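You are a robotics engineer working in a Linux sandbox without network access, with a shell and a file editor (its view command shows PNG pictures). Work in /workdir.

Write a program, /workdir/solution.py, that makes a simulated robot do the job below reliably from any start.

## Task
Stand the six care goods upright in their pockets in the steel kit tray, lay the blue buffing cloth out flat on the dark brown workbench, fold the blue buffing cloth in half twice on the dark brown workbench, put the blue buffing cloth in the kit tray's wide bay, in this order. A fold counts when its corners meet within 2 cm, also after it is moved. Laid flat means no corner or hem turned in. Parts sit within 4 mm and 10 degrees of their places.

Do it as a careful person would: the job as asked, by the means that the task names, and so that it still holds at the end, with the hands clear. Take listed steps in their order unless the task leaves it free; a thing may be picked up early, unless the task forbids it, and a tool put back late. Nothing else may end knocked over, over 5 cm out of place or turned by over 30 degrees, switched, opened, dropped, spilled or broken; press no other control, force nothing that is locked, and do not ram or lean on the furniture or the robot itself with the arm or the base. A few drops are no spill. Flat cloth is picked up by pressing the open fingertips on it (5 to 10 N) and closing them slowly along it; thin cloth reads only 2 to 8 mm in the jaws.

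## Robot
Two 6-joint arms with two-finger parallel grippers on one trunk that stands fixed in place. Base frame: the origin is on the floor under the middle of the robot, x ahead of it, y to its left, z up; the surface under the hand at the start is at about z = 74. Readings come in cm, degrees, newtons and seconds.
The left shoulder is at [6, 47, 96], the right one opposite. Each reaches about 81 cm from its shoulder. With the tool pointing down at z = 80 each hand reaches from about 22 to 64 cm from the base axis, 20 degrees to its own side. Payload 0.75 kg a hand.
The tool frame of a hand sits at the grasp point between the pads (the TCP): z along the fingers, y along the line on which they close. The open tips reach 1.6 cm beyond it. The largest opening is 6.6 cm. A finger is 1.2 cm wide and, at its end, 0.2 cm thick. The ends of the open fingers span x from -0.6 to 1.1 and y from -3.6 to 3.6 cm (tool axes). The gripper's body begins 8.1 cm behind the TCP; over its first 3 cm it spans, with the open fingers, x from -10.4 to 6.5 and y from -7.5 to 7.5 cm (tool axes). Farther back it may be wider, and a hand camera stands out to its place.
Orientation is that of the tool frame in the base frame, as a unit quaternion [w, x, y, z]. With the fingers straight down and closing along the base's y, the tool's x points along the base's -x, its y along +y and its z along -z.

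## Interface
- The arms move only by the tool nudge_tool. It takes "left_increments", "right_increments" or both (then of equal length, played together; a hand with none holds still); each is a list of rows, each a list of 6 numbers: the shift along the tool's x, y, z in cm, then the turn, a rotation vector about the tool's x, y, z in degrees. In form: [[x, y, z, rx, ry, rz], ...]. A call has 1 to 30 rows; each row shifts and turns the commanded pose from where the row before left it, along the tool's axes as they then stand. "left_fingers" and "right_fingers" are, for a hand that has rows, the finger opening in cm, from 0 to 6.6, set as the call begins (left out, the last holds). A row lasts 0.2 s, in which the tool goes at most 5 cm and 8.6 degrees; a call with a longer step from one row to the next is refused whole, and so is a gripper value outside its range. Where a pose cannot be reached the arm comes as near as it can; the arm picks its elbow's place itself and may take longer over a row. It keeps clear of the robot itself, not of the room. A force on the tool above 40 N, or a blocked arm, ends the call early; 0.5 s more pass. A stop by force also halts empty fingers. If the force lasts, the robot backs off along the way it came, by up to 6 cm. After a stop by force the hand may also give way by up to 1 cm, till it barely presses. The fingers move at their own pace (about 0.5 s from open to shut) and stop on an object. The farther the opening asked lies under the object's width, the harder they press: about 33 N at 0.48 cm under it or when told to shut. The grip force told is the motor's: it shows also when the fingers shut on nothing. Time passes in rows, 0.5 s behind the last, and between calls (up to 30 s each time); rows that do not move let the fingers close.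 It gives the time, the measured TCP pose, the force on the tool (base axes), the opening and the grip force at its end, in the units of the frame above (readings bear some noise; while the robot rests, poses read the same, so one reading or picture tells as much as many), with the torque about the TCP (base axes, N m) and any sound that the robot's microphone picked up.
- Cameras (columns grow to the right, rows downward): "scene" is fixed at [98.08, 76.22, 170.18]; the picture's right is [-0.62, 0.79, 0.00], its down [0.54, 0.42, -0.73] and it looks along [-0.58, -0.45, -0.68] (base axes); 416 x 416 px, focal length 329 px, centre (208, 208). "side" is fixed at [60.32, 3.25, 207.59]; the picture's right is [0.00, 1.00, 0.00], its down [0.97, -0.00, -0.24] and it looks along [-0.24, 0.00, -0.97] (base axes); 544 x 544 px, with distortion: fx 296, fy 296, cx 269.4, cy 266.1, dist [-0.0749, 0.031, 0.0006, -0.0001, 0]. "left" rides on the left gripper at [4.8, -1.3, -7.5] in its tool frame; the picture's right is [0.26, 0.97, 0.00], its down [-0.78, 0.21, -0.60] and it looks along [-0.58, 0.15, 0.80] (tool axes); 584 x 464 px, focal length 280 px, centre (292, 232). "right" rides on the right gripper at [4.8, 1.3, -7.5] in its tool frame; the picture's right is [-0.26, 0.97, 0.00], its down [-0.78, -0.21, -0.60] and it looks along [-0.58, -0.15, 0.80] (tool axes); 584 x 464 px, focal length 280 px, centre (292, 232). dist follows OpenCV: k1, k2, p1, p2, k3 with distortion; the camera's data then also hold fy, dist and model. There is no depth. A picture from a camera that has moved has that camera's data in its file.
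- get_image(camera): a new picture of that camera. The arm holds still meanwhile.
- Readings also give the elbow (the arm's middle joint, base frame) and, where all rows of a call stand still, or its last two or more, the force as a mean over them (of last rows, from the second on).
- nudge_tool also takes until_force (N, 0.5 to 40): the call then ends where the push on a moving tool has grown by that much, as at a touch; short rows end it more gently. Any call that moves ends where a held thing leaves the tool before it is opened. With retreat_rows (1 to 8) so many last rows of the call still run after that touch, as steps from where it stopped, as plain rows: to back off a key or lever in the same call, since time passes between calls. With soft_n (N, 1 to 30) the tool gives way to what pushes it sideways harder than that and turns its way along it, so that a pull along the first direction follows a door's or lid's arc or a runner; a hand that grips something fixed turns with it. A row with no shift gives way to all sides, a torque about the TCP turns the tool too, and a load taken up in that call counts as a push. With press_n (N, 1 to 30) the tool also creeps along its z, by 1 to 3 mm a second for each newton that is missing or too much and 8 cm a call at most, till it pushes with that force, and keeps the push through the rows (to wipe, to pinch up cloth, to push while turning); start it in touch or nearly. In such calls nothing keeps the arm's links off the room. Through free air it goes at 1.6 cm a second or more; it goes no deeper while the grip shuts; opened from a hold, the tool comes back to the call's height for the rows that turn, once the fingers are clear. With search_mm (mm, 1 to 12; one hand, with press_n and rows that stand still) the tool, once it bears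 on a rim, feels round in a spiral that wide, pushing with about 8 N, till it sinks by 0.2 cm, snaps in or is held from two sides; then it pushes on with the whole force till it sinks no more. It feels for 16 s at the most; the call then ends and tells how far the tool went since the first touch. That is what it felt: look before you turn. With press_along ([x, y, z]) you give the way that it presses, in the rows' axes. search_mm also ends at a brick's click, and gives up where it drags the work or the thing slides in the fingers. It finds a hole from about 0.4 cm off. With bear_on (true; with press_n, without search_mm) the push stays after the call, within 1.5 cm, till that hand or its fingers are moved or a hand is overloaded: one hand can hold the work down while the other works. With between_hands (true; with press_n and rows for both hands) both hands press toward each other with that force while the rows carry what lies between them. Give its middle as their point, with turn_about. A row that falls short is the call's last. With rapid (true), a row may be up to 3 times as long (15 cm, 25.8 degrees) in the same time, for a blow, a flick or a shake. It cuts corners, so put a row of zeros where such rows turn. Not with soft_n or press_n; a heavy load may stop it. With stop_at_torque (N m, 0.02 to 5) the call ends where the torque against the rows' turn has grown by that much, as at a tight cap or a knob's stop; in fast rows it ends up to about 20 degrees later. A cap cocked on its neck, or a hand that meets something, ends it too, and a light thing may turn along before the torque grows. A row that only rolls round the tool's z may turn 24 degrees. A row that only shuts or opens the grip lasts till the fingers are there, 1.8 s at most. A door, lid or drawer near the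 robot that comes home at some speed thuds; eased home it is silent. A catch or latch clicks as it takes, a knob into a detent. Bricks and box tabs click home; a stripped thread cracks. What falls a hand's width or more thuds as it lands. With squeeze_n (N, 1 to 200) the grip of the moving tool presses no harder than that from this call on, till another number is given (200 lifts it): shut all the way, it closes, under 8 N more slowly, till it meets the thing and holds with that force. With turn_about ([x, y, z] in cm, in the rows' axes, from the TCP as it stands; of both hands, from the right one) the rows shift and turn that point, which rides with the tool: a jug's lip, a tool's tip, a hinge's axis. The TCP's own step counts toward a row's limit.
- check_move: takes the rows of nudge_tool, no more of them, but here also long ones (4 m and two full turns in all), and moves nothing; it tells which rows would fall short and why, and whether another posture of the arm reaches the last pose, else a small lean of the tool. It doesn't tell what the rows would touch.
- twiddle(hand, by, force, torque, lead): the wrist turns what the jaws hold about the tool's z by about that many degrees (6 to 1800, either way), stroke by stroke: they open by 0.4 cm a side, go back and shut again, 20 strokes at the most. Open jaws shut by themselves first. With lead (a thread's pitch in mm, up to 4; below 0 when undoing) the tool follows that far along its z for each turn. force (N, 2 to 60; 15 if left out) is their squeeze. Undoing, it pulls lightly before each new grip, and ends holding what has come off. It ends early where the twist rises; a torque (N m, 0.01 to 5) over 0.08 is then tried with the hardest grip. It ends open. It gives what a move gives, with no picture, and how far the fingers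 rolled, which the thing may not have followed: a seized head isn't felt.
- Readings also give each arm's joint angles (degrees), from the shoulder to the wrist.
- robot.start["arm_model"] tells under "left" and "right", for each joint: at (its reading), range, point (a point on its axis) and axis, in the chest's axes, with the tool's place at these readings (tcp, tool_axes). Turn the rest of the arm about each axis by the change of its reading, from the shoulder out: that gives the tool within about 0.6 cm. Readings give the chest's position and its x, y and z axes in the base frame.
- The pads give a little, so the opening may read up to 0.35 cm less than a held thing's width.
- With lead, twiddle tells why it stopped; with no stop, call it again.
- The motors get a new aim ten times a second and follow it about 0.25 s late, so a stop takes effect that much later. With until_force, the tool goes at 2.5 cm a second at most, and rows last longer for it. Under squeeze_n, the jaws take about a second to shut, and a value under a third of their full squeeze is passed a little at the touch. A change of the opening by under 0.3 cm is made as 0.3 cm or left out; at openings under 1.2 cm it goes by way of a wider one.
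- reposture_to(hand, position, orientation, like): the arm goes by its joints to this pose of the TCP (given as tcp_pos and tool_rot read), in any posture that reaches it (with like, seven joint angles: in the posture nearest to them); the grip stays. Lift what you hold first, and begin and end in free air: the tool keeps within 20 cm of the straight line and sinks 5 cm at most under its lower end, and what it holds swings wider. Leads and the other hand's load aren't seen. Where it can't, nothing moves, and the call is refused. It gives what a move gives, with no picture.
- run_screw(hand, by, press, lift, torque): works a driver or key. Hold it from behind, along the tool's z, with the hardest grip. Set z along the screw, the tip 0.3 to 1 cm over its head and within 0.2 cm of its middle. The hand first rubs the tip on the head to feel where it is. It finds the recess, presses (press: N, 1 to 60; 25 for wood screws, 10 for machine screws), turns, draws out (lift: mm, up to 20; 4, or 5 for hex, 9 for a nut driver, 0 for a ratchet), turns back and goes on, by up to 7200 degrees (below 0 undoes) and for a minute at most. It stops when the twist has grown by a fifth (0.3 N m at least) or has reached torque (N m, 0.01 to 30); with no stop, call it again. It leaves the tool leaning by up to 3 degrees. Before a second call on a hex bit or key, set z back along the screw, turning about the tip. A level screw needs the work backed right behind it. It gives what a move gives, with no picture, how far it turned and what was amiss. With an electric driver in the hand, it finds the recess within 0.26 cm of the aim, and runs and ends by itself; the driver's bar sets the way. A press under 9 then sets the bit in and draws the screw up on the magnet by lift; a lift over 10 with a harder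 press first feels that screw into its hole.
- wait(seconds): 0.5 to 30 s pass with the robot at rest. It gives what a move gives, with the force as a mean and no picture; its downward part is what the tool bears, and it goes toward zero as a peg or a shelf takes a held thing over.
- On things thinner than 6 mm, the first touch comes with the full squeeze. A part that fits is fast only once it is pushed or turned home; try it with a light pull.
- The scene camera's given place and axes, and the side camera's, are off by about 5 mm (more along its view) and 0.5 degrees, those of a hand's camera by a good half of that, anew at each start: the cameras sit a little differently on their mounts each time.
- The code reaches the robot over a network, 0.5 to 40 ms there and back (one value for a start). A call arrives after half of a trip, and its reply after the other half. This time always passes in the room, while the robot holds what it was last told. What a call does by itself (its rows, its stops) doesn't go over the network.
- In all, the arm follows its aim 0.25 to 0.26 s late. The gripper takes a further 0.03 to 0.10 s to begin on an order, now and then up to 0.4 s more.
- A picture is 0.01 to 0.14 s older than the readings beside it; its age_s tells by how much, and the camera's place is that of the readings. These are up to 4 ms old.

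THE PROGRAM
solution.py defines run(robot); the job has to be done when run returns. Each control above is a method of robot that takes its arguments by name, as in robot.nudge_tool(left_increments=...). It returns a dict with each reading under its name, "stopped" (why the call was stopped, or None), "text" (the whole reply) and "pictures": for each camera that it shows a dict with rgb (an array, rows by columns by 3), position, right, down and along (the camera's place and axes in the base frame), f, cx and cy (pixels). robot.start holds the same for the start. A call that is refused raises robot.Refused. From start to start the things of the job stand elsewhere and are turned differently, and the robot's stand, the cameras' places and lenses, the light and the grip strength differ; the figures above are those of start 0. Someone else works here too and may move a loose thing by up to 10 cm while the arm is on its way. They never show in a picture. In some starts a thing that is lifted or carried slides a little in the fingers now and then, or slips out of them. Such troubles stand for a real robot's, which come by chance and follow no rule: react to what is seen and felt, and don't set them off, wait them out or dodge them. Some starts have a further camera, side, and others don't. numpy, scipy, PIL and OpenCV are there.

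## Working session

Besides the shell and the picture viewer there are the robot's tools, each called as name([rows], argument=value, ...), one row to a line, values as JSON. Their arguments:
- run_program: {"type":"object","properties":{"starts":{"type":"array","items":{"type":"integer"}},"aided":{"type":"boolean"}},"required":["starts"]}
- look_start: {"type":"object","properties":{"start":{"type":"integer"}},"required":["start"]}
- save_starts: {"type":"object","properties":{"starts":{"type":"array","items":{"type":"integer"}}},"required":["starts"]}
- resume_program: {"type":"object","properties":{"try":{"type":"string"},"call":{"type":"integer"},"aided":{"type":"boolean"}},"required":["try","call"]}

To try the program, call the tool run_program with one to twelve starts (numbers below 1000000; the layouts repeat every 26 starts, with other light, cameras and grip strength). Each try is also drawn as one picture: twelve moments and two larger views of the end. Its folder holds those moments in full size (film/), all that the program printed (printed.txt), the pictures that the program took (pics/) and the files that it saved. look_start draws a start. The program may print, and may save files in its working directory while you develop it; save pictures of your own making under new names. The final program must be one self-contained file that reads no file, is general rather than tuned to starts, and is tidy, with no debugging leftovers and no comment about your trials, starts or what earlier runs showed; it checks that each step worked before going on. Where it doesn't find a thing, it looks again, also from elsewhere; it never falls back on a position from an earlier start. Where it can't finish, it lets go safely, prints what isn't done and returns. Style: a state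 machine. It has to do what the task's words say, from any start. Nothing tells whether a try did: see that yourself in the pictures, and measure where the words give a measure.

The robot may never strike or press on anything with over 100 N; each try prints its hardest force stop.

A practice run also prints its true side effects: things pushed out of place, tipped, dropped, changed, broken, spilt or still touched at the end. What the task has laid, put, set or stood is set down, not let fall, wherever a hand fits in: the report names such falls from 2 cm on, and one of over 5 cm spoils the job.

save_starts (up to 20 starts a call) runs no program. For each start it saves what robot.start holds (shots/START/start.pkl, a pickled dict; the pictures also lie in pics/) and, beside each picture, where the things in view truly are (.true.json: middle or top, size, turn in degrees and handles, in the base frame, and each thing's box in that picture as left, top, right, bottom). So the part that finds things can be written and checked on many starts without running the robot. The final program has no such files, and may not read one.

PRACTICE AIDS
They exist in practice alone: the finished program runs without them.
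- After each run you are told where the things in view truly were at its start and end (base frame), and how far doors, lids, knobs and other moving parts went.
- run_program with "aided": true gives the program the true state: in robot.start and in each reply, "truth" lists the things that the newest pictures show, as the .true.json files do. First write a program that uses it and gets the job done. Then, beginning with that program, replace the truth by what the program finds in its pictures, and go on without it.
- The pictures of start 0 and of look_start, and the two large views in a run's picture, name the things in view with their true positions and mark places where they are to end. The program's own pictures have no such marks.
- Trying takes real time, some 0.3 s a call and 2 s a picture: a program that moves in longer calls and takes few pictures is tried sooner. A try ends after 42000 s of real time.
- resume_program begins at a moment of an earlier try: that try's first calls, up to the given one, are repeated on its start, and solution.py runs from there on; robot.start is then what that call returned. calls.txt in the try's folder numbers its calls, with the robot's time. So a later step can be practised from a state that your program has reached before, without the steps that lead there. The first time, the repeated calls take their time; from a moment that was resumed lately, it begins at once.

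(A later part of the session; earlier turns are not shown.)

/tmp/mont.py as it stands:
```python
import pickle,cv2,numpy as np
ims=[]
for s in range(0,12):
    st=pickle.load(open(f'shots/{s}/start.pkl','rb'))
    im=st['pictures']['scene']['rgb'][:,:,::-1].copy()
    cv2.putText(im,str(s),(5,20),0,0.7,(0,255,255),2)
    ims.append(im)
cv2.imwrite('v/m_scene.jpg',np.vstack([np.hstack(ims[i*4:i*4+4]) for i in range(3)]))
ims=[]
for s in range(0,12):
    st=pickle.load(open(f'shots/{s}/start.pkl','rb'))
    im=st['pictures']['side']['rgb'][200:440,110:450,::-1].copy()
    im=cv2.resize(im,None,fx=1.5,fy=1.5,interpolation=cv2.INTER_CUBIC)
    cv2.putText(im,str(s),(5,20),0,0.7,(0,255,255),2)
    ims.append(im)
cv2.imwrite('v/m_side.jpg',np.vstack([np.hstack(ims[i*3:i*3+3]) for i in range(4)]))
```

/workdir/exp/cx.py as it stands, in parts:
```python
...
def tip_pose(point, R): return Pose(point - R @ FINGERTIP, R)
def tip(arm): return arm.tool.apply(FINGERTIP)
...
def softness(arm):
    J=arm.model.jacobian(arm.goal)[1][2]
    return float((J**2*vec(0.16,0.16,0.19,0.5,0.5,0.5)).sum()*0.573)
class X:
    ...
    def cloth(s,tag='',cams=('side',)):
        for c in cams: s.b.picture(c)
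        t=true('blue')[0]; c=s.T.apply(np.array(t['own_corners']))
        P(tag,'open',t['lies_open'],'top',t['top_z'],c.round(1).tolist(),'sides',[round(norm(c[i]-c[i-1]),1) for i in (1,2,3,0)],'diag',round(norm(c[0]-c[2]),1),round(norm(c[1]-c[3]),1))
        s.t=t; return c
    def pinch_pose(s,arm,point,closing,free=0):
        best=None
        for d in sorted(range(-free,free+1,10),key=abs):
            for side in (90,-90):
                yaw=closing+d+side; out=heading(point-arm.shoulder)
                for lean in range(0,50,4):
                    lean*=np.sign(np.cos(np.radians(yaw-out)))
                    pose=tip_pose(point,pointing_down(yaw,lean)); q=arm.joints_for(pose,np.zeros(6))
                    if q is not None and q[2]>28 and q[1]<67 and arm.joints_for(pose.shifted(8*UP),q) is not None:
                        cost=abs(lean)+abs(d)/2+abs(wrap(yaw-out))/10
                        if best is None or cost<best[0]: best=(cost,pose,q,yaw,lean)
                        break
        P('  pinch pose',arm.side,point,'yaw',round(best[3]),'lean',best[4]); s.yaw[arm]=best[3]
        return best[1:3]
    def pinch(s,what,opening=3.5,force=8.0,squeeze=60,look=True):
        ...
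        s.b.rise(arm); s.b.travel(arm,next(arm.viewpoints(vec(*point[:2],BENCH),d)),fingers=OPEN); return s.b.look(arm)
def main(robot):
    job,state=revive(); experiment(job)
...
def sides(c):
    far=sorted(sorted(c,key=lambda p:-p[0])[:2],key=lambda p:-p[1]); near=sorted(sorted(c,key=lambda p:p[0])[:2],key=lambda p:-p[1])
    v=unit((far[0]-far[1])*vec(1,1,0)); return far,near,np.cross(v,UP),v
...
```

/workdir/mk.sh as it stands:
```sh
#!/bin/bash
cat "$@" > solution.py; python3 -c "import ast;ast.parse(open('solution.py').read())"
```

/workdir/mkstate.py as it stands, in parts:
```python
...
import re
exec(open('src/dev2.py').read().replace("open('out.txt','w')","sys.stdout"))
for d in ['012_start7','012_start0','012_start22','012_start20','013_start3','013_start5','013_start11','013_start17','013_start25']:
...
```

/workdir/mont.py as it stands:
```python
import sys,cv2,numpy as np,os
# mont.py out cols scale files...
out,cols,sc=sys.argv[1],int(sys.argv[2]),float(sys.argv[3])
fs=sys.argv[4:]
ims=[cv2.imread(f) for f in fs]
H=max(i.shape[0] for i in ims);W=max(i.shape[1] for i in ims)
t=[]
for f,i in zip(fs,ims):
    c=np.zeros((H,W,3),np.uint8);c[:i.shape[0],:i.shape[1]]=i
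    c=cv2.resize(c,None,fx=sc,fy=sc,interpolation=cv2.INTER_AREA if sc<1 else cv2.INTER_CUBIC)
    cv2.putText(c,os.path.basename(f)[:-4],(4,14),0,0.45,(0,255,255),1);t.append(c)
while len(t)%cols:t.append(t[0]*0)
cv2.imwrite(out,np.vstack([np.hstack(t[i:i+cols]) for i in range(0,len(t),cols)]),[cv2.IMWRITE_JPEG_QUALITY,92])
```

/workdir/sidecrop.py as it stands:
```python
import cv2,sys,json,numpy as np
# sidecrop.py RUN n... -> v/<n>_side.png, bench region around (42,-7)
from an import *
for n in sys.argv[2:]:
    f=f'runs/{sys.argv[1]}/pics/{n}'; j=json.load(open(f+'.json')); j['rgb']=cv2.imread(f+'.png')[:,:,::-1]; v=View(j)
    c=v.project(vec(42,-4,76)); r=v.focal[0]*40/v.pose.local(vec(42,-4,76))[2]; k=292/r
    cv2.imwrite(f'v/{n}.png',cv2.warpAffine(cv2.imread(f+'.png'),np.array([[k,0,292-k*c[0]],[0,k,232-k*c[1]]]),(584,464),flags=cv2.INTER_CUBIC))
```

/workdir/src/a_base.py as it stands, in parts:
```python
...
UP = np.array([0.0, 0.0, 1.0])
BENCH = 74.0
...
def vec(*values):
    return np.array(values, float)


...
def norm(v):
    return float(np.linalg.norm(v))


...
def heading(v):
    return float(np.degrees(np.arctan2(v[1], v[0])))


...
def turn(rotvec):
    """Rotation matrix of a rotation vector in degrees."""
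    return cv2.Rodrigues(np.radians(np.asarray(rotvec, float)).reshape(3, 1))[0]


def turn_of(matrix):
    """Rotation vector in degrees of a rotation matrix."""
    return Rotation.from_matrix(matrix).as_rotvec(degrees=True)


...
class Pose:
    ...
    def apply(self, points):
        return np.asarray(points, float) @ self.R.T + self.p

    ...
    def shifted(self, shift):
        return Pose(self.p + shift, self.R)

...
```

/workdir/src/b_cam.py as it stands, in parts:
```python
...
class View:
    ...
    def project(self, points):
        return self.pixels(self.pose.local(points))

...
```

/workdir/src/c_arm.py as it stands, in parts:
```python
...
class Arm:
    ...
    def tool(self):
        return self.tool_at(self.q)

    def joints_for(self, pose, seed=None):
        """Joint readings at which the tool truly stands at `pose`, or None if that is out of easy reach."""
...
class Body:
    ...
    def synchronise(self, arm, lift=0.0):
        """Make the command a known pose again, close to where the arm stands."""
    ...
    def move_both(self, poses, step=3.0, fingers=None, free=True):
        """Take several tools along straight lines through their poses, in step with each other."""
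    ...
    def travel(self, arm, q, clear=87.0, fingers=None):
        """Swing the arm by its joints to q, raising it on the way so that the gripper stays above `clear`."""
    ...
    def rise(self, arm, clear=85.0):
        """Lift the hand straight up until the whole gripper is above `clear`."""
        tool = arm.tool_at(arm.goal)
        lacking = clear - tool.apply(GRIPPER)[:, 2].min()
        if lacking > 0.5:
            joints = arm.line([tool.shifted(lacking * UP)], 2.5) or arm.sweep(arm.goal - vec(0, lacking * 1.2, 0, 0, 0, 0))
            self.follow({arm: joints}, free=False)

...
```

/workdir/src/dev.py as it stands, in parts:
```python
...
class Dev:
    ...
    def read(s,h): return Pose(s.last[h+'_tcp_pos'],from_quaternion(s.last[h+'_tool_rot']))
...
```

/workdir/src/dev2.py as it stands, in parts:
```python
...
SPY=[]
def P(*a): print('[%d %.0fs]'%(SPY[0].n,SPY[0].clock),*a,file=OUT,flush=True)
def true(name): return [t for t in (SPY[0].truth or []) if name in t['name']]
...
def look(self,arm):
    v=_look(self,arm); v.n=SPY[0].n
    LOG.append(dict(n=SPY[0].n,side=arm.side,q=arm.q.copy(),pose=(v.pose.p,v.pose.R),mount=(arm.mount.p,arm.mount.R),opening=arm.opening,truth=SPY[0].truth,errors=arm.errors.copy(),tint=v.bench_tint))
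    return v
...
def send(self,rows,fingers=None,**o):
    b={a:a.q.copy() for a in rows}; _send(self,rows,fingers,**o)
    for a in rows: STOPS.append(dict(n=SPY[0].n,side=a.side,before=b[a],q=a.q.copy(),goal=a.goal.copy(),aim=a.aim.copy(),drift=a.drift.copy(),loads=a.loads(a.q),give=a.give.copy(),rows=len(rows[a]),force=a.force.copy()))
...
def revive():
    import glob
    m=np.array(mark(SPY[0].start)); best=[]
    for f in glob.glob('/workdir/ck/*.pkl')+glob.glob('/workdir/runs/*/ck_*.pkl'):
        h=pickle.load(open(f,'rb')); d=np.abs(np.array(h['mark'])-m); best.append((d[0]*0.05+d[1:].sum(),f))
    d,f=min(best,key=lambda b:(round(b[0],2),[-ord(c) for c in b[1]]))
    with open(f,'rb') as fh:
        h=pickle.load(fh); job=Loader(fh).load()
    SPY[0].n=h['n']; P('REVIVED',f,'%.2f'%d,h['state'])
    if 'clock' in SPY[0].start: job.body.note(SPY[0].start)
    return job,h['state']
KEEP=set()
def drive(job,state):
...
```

```bash
cd /workdir; tail -n +4 runs/018_start1/out.txt | grep -v 'pinch pose' | cut -c1-200; ls runs/018_start1/pics | grep -v json | tr '\n' ' '
```

```text
[286 366s]   pressed left [40.   -0.06 74.29] [-2.3  3.7  7.6]
[286 366s]   pressed right [ 56.26 -12.44  74.34] [-5.  -3.7  7.2]
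[287 367s]   shut left [40.26 -0.21 74.35] [-1.5  0.4  7.3] 0.55 32.9
[287 367s]   shut right [ 56.4  -12.33  74.37] [-2.1 -0.3  7.4] 0.11 33.4
[288 368s]   lifted left [39.69  0.47 76.3 ] [ 1.   0.4 -0.4] 0.21 33.0
[288 368s]   lifted right [ 55.59 -12.88  75.97] [ 0.7  0.1 -1.7] 0.11 33.0
[289 373s]   at ('left', [42.0, 10.0, 101.8], [0.0, 0.0, -0.2], [0.2, -0.5, -1.1], 0.21, 33.5) ('right', [42.1, -20.1, 101.7], [0.1, -0.1, -0.3], [2.9, 2.1, 0.6], 0.1, 32.9)
[290 375s]   at ('left', [57.6, 13.2, 98.8], [-0.4, -0.3, -0.2], [-1.2, -0.1, -1.0], 0.21, 33.2) ('right', [58.0, -27.0, 99.1], [-0.0, 0.5, 0.1], [-4.4, 0.0, -0.6], 0.1, 33.4)
[292 381s]   at ('left', [33.8, 12.6, 75.3], [-0.2, -0.1, 0.1], [0.5, -0.5, 0.6], 0.21, 33.1) ('right', [33.9, -26.9, 75.1], [-0.1, -0.2, -0.1], [0.6, -0.2, 0.6], 0.1, 33.2)
[293 381s] laid open 0.46 top 78.0 [[45.5, -10.2, 74.1], [34.1, -26.7, 76.6], [50.9, 5.1, 74.1], [31.9, 11.6, 74.1]] sides [20.2, 36.1, 20.1, 25.7] diag 16.2 38.4
[297 385s] released open 0.5 top 77.1 [[45.6, -10.2, 74.1], [33.6, -27.5, 76.2], [51.1, 5.1, 74.1], [31.7, 10.8, 74.1]] sides [21.2, 37.1, 20.2, 25.2] diag 16.3 38.4
[302 393s]   pressed left [49.85  3.5  74.34] [-3.6  4.   6.9]
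[302 393s]   pressed right [ 34.06 -26.11  74.13] [-2.  -2.  10.5]
[303 394s]   shut left [50.01  3.37 74.34] [-0.9  0.7  5.5] 0.2 32.7
[303 394s]   shut right [ 34.08 -26.    74.11] [-3.7 -1.2 10.3] 0.15 33.0
[304 396s]   lifted left [49.1   4.17 75.81] [ 0.8 -0.5  0. ] 0.2 32.8
[304 396s]   lifted right [ 34.   -26.03  76.47] [-1.4 -0.9 -1.9] 0.15 33.1
[305 400s]   at ('left', [42.0, 7.0, 106.1], [-0.0, -0.0, 0.1], [-0.5, 0.4, -1.5], 0.2, 33.2) ('right', [42.1, -20.8, 106.0], [0.1, 0.2, 0.0], [-2.0, -2.2, -1.7], 0.15, 32.3)
[306 400s] up open 0.14 top 107.0 [[43.5, -21.6, 78.1], [42.3, -22.9, 107.0], [42.0, 5.5, 106.7], [43.3, 15.2, 81.6]] sides [29.0, 28.4, 26.9, 37.0] diag 39.4 45.8
[307 402s]   at ('left', [44.8, 8.4, 105.8], [-0.2, -0.1, -0.2], [-0.9, 0.7, 0.7], 0.2, 33.4) ('right', [45.0, -22.3, 105.7], [-0.0, 0.2, -0.3], [3.1, 3.0, 1.6], 0.15, 33.0)
[308 403s]   at ('left', [44.8, 9.0, 105.7], [-0.2, -0.3, -0.3], [1.3, -3.3, 0.3], 0.2, 33.0) ('right', [45.0, -23.0, 105.8], [-0.0, 0.3, -0.2], [3.1, 3.6, 1.3], 0.15, 32.7)
[309 404s]   at ('left', [44.4, 9.3, 105.6], [-0.6, -0.7, -0.4], [1.8, -4.1, 0.3], 0.2, 33.7) ('right', [44.6, -23.2, 105.8], [-0.4, 0.8, -0.2], [2.7, 5.6, 0.9], 0.15, 32.9)
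[310 406s]   at ('left', [64.7, 9.0, 105.0], [-0.3, -0.3, 0.0], [-3.8, 2.2, -0.8], 0.2, 33.4) ('right', [64.9, -22.9, 105.2], [-0.1, 0.4, 0.2], [-3.8, -0.2, -2.2], 0.15, 33.3)
[312 414s]   at ('left', [28.9, 8.5, 75.2], [-0.1, 0.1, -0.0], [0.9, 0.1, 0.6], 0.2, 33.1) ('right', [28.9, -22.6, 75.1], [-0.1, -0.2, -0.1], [0.7, -0.3, 0.0], 0.15, 32.9)
[313 414s] laid open 0.92 top 76.3 [[57.2, -22.7, 74.1], [28.8, -24.5, 76.2], [29.0, 6.8, 75.3], [54.4, 16.5, 74.1]] sides [28.5, 31.3, 27.2, 39.3] diag 40.8 48.4
[317 417s] round2 open 0.98 top 75.0 [[57.0, -22.6, 74.1], [27.8, -24.5, 74.1], [25.7, 14.2, 74.1], [54.3, 16.5, 74.1]] sides [29.3, 38.8, 28.7, 39.2] diag 48.3 48.8
[321 427s]   adjust [('left', np.float64(11.6), 0.125, np.float64(74.15)), ('right', np.float64(12.3), 0.121, np.float64(74.23))]
[322 428s]   adjust [('left', np.float64(1.3), 0.125, np.float64(74.2)), ('right', np.float64(5.6), 0.121, np.float64(74.24))]
[323 429s]   pressed left [54.13 13.65 74.18] [-4.4  3.4 10.8]
[324 429s]   pressed right [ 56.36 -20.11  74.24] [-2.4 -0.3  7.5]
[326 434s]   shut left [54.29 13.58 74.15] [ 0.1  0.1 10.2] 0.17 33.2
[326 434s]   shut right [ 56.34 -19.89  74.26] [-4.3 -2.1  7.3] 0.03 2.8
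[327 437s] STOPPED nudge_tool stopped in row 5 (right hand): the held thing left the tool; the commanded pose is now the measured one
[329 438s] Traceback (most recent call last):
  File "solution.py", line 2019, in run
    try: main(robot)
         ~~~~^^^^^^^
  File "solution.py", line 2103, in main
    job,state=revive(); experiment(job)
                        ~~~~~~~~~~^^^^^
  File "solution.py", line 2148, in experiment
    x.pinch({L:(far[0]-d*u-e*v,heading(v),0),R:(far[1]-d*u+e*v,heading(v),0)},opening=4.0)
    ~~~~~~~^^^^^^^^^^^^^^^^^^^^^^^^^^^^^^^^^^^^^^^^^^^^^^^^^^^^^^^^^^^^^^^^^^^^^^^^^^^^^^^
  File "solution.py", line 2083, in pinch
    b.move_both({a:[p.shifted(2.5*UP)] for a,p in poses.items()},0.8,free=False)
    ~~~~~~~~~~~^^^^^^^^^^^^^^^^^^^^^^^^^^^^^^^^^^^^^^^^^^^^^^^^^^^^^^^^^^^^^^^^^
  File "solution.py", line 642, in move_both
    self.follow({arm: path[1:] for arm, path in joints.items()}, fingers, free)
    ~~~~~~~~~~~^^^^^^^^^^^^^^^^^^^^^^^^^^^^^^^^^^^^^^^^^^^^^^^^^^^^^^^^^^^^^^^^
  File "solution.py", line 620, in follow
    self.send({arm: arm.rows_along(path) for arm, path in joints.items()}, fingers)
    ~~~~~~~~~^^^^^^^^^^^^^^^^^^^^^^^^^^^^^^^^^^^^^^^^^^^^^^^^^^^^^^^^^^^^^^^^^^^^^^
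  File "solution.py", line 1973, in send
    b={a:a.q.copy() for a in rows}; _send(self,rows,fingers,**o)
                                    ~~~~~^^^^^^^^^^^^^^^^^^^^^^^
  File "solution.py", line 615, in send
    raise Slip(stopped)
<run_path>.Slip: stopped in row 5 (right hand): the held thing left the tool; the commanded pose is now the measured one

[329 438s] real 260.8818633556366
314_left.png 315_side.png 316_side.png 331_side.png 335_side.png 345_side.png 352_side.png 357_side.png 364_left.png 365_right.png 
```

```bash
cd /workdir && sed -n '318,330p' runs/018_start1/calls.txt; python3 sidecrop.py 018_start1 357_side; cd runs/018_start1/pics && python3 ../../../mont.py ../../../v/a.jpg 3 0.8 ../../../v/357_side.png 364_left.png 365_right.png
```

```text
318 420.4 s nudge_tool
319 423.6 s nudge_tool
320 424.9 s nudge_tool
321 426.9 s nudge_tool
322 427.7 s nudge_tool
323 428.6 s nudge_tool
324 428.6 s get_image
325 428.6 s get_image
326 434.2 s nudge_tool
327 436.6 s nudge_tool
328 437.3 s reposture_to
329 438.0 s reposture_to
```

View /workdir/v/a.jpg

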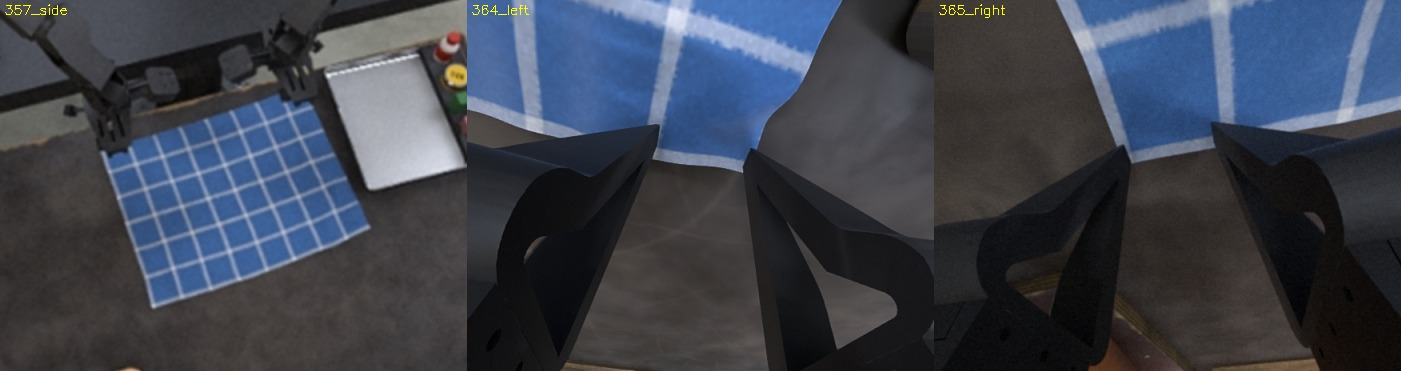

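```bash
cd /workdir && python3 - <<'E'
s=open('src/dev2.py').read()
s=s.replace('''    with open(f,'rb') as fh:
''','''    if d>1.0: f=BASE
    with open(f,'rb') as fh:
''').replace('''    return job,h['state']
''','''    if d>1.0:
        SPY[0].n=CALL
        for arm in job.body.arms: job.body.synchronise(arm)
    return job,h['state']
BASE=CALL=None
''')
open('src/dev2.py','w').write(s)
s=open('exp/cx.py').read()
s=s.replace('''def main(robot):''','''def trial(x,what,opening=4.0,force=8.0,squeeze=60,roll=0.0,steps=None,look=False,tag=''):
    b=x.b; poses={}
    for arm,(point,closing) in what.items():
        pose,q=x.pinch_pose(arm,vec(*point[:2],BENCH),closing,0,quiet=True)
        poses[arm]=tip_pose(vec(*point[:2],BENCH),pose.R@turn((roll,0,0)))
        if norm(arm.tool.p-pose.p)>14 or norm(turn_of(arm.tool.R@pose.R.T))>40: b.travel(arm,arm.joints_for(pose.shifted(5*UP),q),78,opening)
    b.move_both({a:[p.shifted(3*UP),p.shifted(1.0*UP)] for a,p in poses.items()},2.5,fingers=opening)
    b.move_both({a:[p.shifted(-(force*softness(a)*0.8-0.2)*UP)] for a,p in poses.items()},0.5,free=False)
    info={a:'F %.0f z %.2f roll %.1f M %.2f'%(a.force[2],tip(a)[2],np.degrees(a.tool.R[2,1]),np.array(SPY[0].last[a.side+'_moment'])@a.tool.R[:,0]) for a in poses}
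    if look:
        for a in poses: b.look(a)
    t0=SPY[0].clock
    for o in steps or [0.0]: b.send({a:[[0.0]*6] for a in poses},o,squeeze_n=squeeze)
    for a in poses: info[a]+=' shut %.2f/%.0f in %.1fs'%(a.opening,a.grip,SPY[0].clock-t0)
    try: b.move_both({a:[p.shifted(2.5*UP)] for a,p in poses.items()},1.0,free=False)
    except Slip as e: P('slip',str(e)[:40])
    for a in poses:
        v=b.look(a); t=tip(a); px=v.project(a.tool.apply([[1.0,0,1.2],[1.3,0,1.3],[1.6,0,1.5]]))
        P('TRIAL',tag,'o',opening,'F',force,'roll',roll,a.side,info[a],'lifted %.2f/%.0f'%(a.opening,a.grip),'top',[t['top_z'] for t in true('blue')],v.n)
    b.move_both({a:[p.shifted(0.8*UP)] for a,p in poses.items()},1.5,free=False)
    b.send({a:[[0.0]*6] for a in poses},opening)
    b.move_both({a:[p.shifted(3*UP)] for a,p in poses.items()},2.5,free=False)
def main(robot):''').replace("closing,free=0):","closing,free=0,quiet=False):").replace("        P('  pinch pose',arm.side,point,'yaw',round(best[3]),'lean',best[4]); s.yaw[arm]=best[3]","        s.yaw[arm]=best[3]\n        if not quiet: P('  pinch pose',arm.side,point,'yaw',round(best[3]),'lean',best[4])")
open('exp/cx.py','w').write(s)
E
cat > exp/c2.py <<'E'
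BASE='/workdir/runs/014_start1/ck_277.pkl'; CALL=317
def experiment(job):
    x=X(job); L,R=x.L,x.R
    for a in (L,R): x.b.rise(a,82)
    c=x.cloth('flat'); far,near,u,v=sides(c)
    for k,(roll,o,F) in enumerate([(0,4,8),(2,4,8),(-2,4,8),(4,4,8),(-4,4,8),(0,2.5,8),(0,6,8),(0,4,4),(0,4,16)]):
        d=5+2.3*k
        trial(x,{L:(far[0]-d*u-7*v,heading(v)),R:(far[1]-d*u+7*v,heading(v))},o,F,roll=roll,tag='inner')
    x.cloth('end')
E
./mk.sh src/[a-h]_*.py src/dev2.py exp/cx.py exp/c2.py
```

```text
(no output)
```

resume_program(try="018_start1", call=317, aided=true)

```text
start 1: the program ran to its end; ended at 521 s after 90 calls; force stops 0; side effects: none; picture: runs/019_start1/film.png
truly, at the start (base frame, cm): steel kit tray middle [37.1, 32.0, 75.4], turned -91.0 degrees; polish bottle middle [59.5, 35.2, 78.4], turned -171.0 degrees; wax jar middle [62.9, 8.6, 76.0], turned -174.0 degrees; buffing bar middle [72.6, 32.4, 77.1], turned -46.0 degrees; buffing bar middle [60.2, 19.6, 77.1], turned 83.0 degrees; scouring block middle [75.7, 38.5, 76.3], turned 22.0 degrees; hand brush middle [60.2, 27.6, 76.5], turned -128.0 degrees; blue buffing cloth middle [47.2, -7.3, 76.7], its own corners [[48.4, -13.6, 74.2], [57.3, -13.3, 74.1], [50.3, -12.5, 79.3], [38.9, 1.7, 74.1]], 17% lying open; dark brown workbench top [60.0, -30.5, 74.0], turned -90.0 degrees; kit tray's wide bay top [37.0, 28.5, 74.4], turned -91.0 degrees
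truly, at the end (base frame, cm): steel kit tray middle [37.2, 31.9, 75.4], turned -92.0 degrees; polish bottle middle [28.0, 41.8, 78.8], turned -169.0 degrees; wax jar middle [33.4, 41.6, 76.4], turned -125.0 degrees; buffing bar middle [38.8, 43.3, 77.5], turned -92.0 degrees; buffing bar middle [38.7, 39.5, 77.5], turned 89.0 degrees; scouring block middle [42.9, 41.4, 76.7], turned 88.0 degrees; hand brush middle [47.3, 41.2, 76.9], turned -92.0 degrees; blue buffing cloth middle [39.5, -3.0, 74.4], its own corners [[53.9, -21.8, 74.1], [30.0, -21.4, 74.1], [25.7, 12.8, 74.1], [51.1, 16.5, 74.1]], 83% lying open; dark brown workbench top [60.0, -30.5, 74.0], turned -90.0 degrees; kit tray's wide bay top [37.1, 28.4, 74.4], turned -92.0 degrees; washer middle [70.8, -34.7, 76.0], turned -90.0 degrees; sleeve nut middle [72.8, -32.5, 76.3], turned 36.0 degrees; sleeve nut middle [74.6, -31.7, 76.4], turned -83.0 degrees; washer middle [73.0, -36.3, 76.8], turned -90.0 degrees; wide washer middle [72.2, -39.5, 76.6], turned -88.0 degrees; wide washer middle [75.7, -33.0, 76.0], turned 131.0 degrees
```

```bash
cd /workdir; cat runs/019_start1/out.txt | grep -v 'pinch pose' | cut -c1-200; ls runs/019_start1/pics | grep -v json | tr '\n' ' '
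```

```text
[277 417s] REVIVED /workdir/runs/014_start1/ck_277.pkl 31.48 finish
[320 418s] gauge [-0.36 -0.27  0.  ]
[321 418s] flat open 0.98 top 75.0 [[57.0, -22.6, 74.1], [27.8, -24.5, 74.1], [25.7, 14.2, 74.1], [54.3, 16.5, 74.1]] sides [29.3, 38.8, 28.7, 39.2] diag 48.3 48.8
[328 435s] TRIAL inner o 4 F 8 roll 0 left F 7 z 74.15 roll -0.5 M -0.19 shut 0.24/7 in 5.5s lifted 0.22/6 top [77.7] 328
[329 435s] TRIAL inner o 4 F 8 roll 0 right F 12 z 74.20 roll 0.1 M 0.17 shut 0.25/6 in 5.5s lifted 0.22/5 top [77.8] 329
[337 442s] TRIAL inner o 4 F 8 roll 2 left F 9 z 74.21 roll -2.1 M -0.23 shut 0.00/22 in 0.9s lifted 0.00/22 top [77.6] 337
[338 442s] TRIAL inner o 4 F 8 roll 2 right F 12 z 74.22 roll -1.9 M -0.21 shut 0.20/33 in 0.9s lifted 0.20/34 top [77.6] 338
[346 454s] TRIAL inner o 4 F 8 roll -2 left F 8 z 74.19 roll 2.0 M 0.13 shut 0.25/5 in 5.5s lifted 0.25/6 top [77.8] 346
[347 454s] TRIAL inner o 4 F 8 roll -2 right F 14 z 74.26 roll 2.1 M 0.33 shut 0.20/33 in 5.5s lifted 0.20/33 top [77.8] 347
[355 461s] TRIAL inner o 4 F 8 roll 4 left F 11 z 74.32 roll -4.6 M -0.32 shut 0.21/33 in 0.9s lifted 0.21/33 top [77.7] 355
[356 461s] TRIAL inner o 4 F 8 roll 4 right F 12 z 74.27 roll -3.9 M -0.23 shut 0.20/33 in 0.9s lifted 0.20/33 top [77.7] 356
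[363 472s] STOPPED nudge_tool stopped in row 3 (right hand): the held thing left the tool; the commanded pose is now the measured one
[365 474s] slip stopped in row 3 (right hand): the held 
[366 474s] TRIAL inner o 4 F 8 roll -4 left F 8 z 74.28 roll 3.7 M 0.09 shut 0.20/33 in 5.5s lifted 0.20/33 top [77.4] 366
[367 474s] TRIAL inner o 4 F 8 roll -4 right F 14 z 74.30 roll 4.3 M 0.32 shut 0.29/5 in 5.5s lifted 0.00/26 top [77.4] 367
[375 481s] TRIAL inner o 2.5 F 8 roll 0 left F 10 z 74.16 roll -0.2 M -0.16 shut 0.20/33 in 1.8s lifted 0.20/32 top [77.6] 375
[376 481s] TRIAL inner o 2.5 F 8 roll 0 right F 10 z 74.11 roll -0.0 M 0.13 shut 0.15/30 in 1.8s lifted 0.15/29 top [77.6] 376
[384 493s] TRIAL inner o 6 F 8 roll 0 left F 12 z 74.17 roll 0.0 M -0.36 shut 0.42/4 in 5.5s lifted 0.20/34 top [79.2] 384
[385 493s] TRIAL inner o 6 F 8 roll 0 right F 13 z 74.15 roll 0.1 M 0.37 shut 0.20/33 in 5.5s lifted 0.20/33 top [79.2] 385
[393 506s] TRIAL inner o 4 F 4 roll 0 left F 8 z 74.18 roll -0.2 M -0.21 shut 0.25/5 in 5.5s lifted 0.25/5 top [79.3] 393
[394 506s] TRIAL inner o 4 F 4 roll 0 right F 7 z 74.10 roll -0.2 M 0.11 shut 0.31/10 in 5.5s lifted 0.29/10 top [79.3] 394
[402 518s] TRIAL inner o 4 F 16 roll 0 left F 18 z 74.19 roll -0.3 M -0.46 shut 0.46/4 in 5.5s lifted 0.20/34 top [79.1] 402
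[403 518s] TRIAL inner o 4 F 16 roll 0 right F 20 z 74.07 roll -0.0 M 0.44 shut 0.92/29 in 5.5s lifted 0.85/26 top [79.1] 403
[407 521s] end open 0.83 top 77.3 [[53.5, -22.1, 74.1], [29.6, -21.7, 74.1], [25.3, 12.5, 74.1], [50.7, 16.2, 74.1]] sides [23.9, 34.5, 25.7, 38.4] diag 44.6 43.4
[407 521s] real 618.4727067947388
358_side.png 361_side.png 362_side.png 369_left.png 370_right.png 379_left.png 380_right.png 388_left.png 389_right.png 398_left.png 399_right.png 409_left.png 410_right.png 418_left.png 419_right.png 428_left.png 429_right.png 437_left.png 438_right.png 447_left.png 448_right.png 452_side.png 
```

```bash
cd /workdir && cat > exp/c2.py <<'E'
BASE='/workdir/runs/014_start1/ck_277.pkl'; CALL=317
def experiment(job):
    x=X(job); L,R=x.L,x.R
    for a in (L,R): x.b.rise(a,82)
    c=x.cloth('flat')
    for tag,end,d,e,ang,o,steps in [('A',0,1.2,2.3,0,3,None),('A',0,1.2,2.3,0,3,[2,1.2,0]),('B',0,1.2,3.0,0,4,None),('C',0,1.9,1.9,45,3,None),('D',0,2.0,2.0,-45,3,None),
                        ('A',1,1.2,2.3,0,3,None),('B',1,1.2,3.0,0,4,[3,2,1.2,0]),('C',1,1.9,1.9,-45,3,None),('D',1,2.0,2.0,45,3,None),('E',1,2.2,1.5,90,3,None),('F',1,1.0,1.5,90,4,None)]:
        far,near,u,v=sides(c); p=near if end else far; u=-u if end else u
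        trial(x,{L:(p[0]-d*u-e*v,heading(v)+ang),R:(p[1]-d*u+e*v,heading(v)-ang)},o,7,200,steps=steps,tag=tag+str(end))
        c0=c; c=x.cloth('   after'); P('   moved',(c-c0).round(1).tolist())
E
./mk.sh src/[a-h]_*.py src/dev2.py exp/cx.py exp/c2.py
```

```text
(no output)
```

resume_program(try="018_start1", call=317, aided=true)

```text
start 1: the program ran to its end; ended at 444 s after 21 calls; force stops 0; side effects: ck cloth is still touched; picture: runs/020_start1/film.png
truly, at the start (base frame, cm): steel kit tray middle [37.1, 32.0, 75.4], turned -91.0 degrees; polish bottle middle [59.5, 35.2, 78.4], turned -171.0 degrees; wax jar middle [62.9, 8.6, 76.0], turned -174.0 degrees; buffing bar middle [72.6, 32.4, 77.1], turned -46.0 degrees; buffing bar middle [60.2, 19.6, 77.1], turned 83.0 degrees; scouring block middle [75.7, 38.5, 76.3], turned 22.0 degrees; hand brush middle [60.2, 27.6, 76.5], turned -128.0 degrees; blue buffing cloth middle [47.2, -7.3, 76.7], its own corners [[48.4, -13.6, 74.2], [57.3, -13.3, 74.1], [50.3, -12.5, 79.3], [38.9, 1.7, 74.1]], 17% lying open; dark brown workbench top [60.0, -30.5, 74.0], turned -90.0 degrees; kit tray's wide bay top [37.0, 28.5, 74.4], turned -91.0 degrees
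truly, at the end (base frame, cm): steel kit tray middle [37.2, 31.9, 75.4], turned -92.0 degrees; polish bottle middle [28.0, 41.8, 78.8], turned -169.0 degrees; wax jar middle [33.4, 41.6, 76.4], turned -125.0 degrees; buffing bar middle [38.8, 43.3, 77.5], turned -92.0 degrees; buffing bar middle [38.7, 39.5, 77.5], turned 89.0 degrees; scouring block middle [42.9, 41.4, 76.7], turned 88.0 degrees; hand brush middle [47.3, 41.2, 76.9], turned -92.0 degrees; blue buffing cloth middle [42.3, -2.9, 74.1], its own corners [[58.7, -20.1, 74.1], [29.6, -24.3, 74.1], [25.8, 14.6, 74.1], [54.0, 18.3, 74.1]], 99% lying open; dark brown workbench top [60.0, -30.5, 74.0], turned -90.0 degrees; kit tray's wide bay top [37.1, 28.4, 74.4], turned -92.0 degrees; washer middle [70.8, -34.7, 76.0], turned -90.0 degrees; sleeve nut middle [72.8, -32.5, 76.3], turned 36.0 degrees; sleeve nut middle [74.6, -31.7, 76.4], turned -83.0 degrees; sleeve nut middle [76.8, -30.6, 76.3], turned -16.0 degrees; wide washer middle [75.7, -33.0, 76.0], turned 131.0 degrees; washer middle [73.0, -36.3, 76.8], turned -90.0 degrees
EXC
```

```bash
cd /workdir; cat runs/020_start1/out.txt | grep -v 'pinch pose' | sed -E 's/ \[\[.*diag.*//' | cut -c1-170; ls runs/020_start1/pics | grep -v json | tr '\n' ' '
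```

```text
[277 417s] REVIVED /workdir/runs/014_start1/ck_277.pkl 31.48 finish
[320 418s] gauge [-0.36 -0.27  0.  ]
[321 418s] flat open 0.98 top 75.0
[328 435s] TRIAL A0 o 3 F 7 roll 0.0 left F 8 z 74.15 roll -0.5 M -0.12 shut 0.27/4 in 5.5s lifted 0.15/33 top [77.9] 328
[329 435s] TRIAL A0 o 3 F 7 roll 0.0 right F 10 z 74.24 roll -0.1 M -0.07 shut 0.00/3 in 5.5s lifted 0.00/0 top [77.9] 329
[333 438s]    after open 0.99 top 75.2
[333 438s]    moved [[0.6, 1.3, 0.0], [0.7, 0.0, 0.0], [-0.2, 0.2, 0.0], [-0.5, 1.1, 0.0]]
[336 441s] STOPPED nudge_tool stopped in row 1 (right hand): the held thing left the tool; the commanded pose is now the measured one
[338 444s] Traceback (most recent call last):
  File "solution.py", line 2024, in run
    try: main(robot)
         ~~~~^^^^^^^
  File "solution.py", line 2131, in main
    job,state=revive(); experiment(job)
                        ~~~~~~~~~~^^^^^
  File "solution.py", line 2171, in experiment
    trial(x,{L:(p[0]-d*u-e*v,heading(v)+ang),R:(p[1]-d*u+e*v,heading(v)-ang)},o,7,200,steps=steps,tag=tag+str(end))
    ~~~~~^^^^^^^^^^^^^^^^^^^^^^^^^^^^^^^^^^^^^^^^^^^^^^^^^^^^^^^^^^^^^^^^^^^^^^^^^^^^^^^^^^^^^^^^^^^^^^^^^^^^^^^^^^
  File "solution.py", line 2120, in trial
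    for o in steps or [0.0]: b.send({a:[[0.0]*6] for a in poses},o,squeeze_n=squeeze)
                             ~~~~~~^^^^^^^^^^^^^^^^^^^^^^^^^^^^^^^^^^^^^^^^^^^^^^^^^^
  File "solution.py", line 1973, in send
    b={a:a.q.copy() for a in rows}; _send(self,rows,fingers,**o)
                                    ~~~~~^^^^^^^^^^^^^^^^^^^^^^^
  File "solution.py", line 615, in send
    raise Slip(stopped)
<run_path>.Slip: stopped in row 1 (right hand): the held thing left the tool; the commanded pose is now the measured one

[338 444s] real 63.30337333679199
359_side.png 362_side.png 363_side.png 370_left.png 371_right.png 375_side.png 
```

```bash
cd /workdir && wc -l src/*.py exp/*.py && cat mk.sh
```

```text
   175 src/a_base.py
   192 src/b_cam.py
   367 src/c_arm.py
   289 src/d_tray.py
    36 src/dev.py
    84 src/dev2.py
   224 src/e_goods.py
   315 src/f_plan.py
   382 src/h_job.py
    19 exp/c1.py
    10 exp/c2.py
   134 exp/cx.py
    31 exp/e2.py
    29 exp/e3.py
    34 exp/e4.py
    22 exp/e5.py
    49 exp/e6.py
     1 exp/g1.py
  2393 total
#!/bin/bash
cat "$@" > solution.py; python3 -c "import ast;ast.parse(open('solution.py').read())"
```

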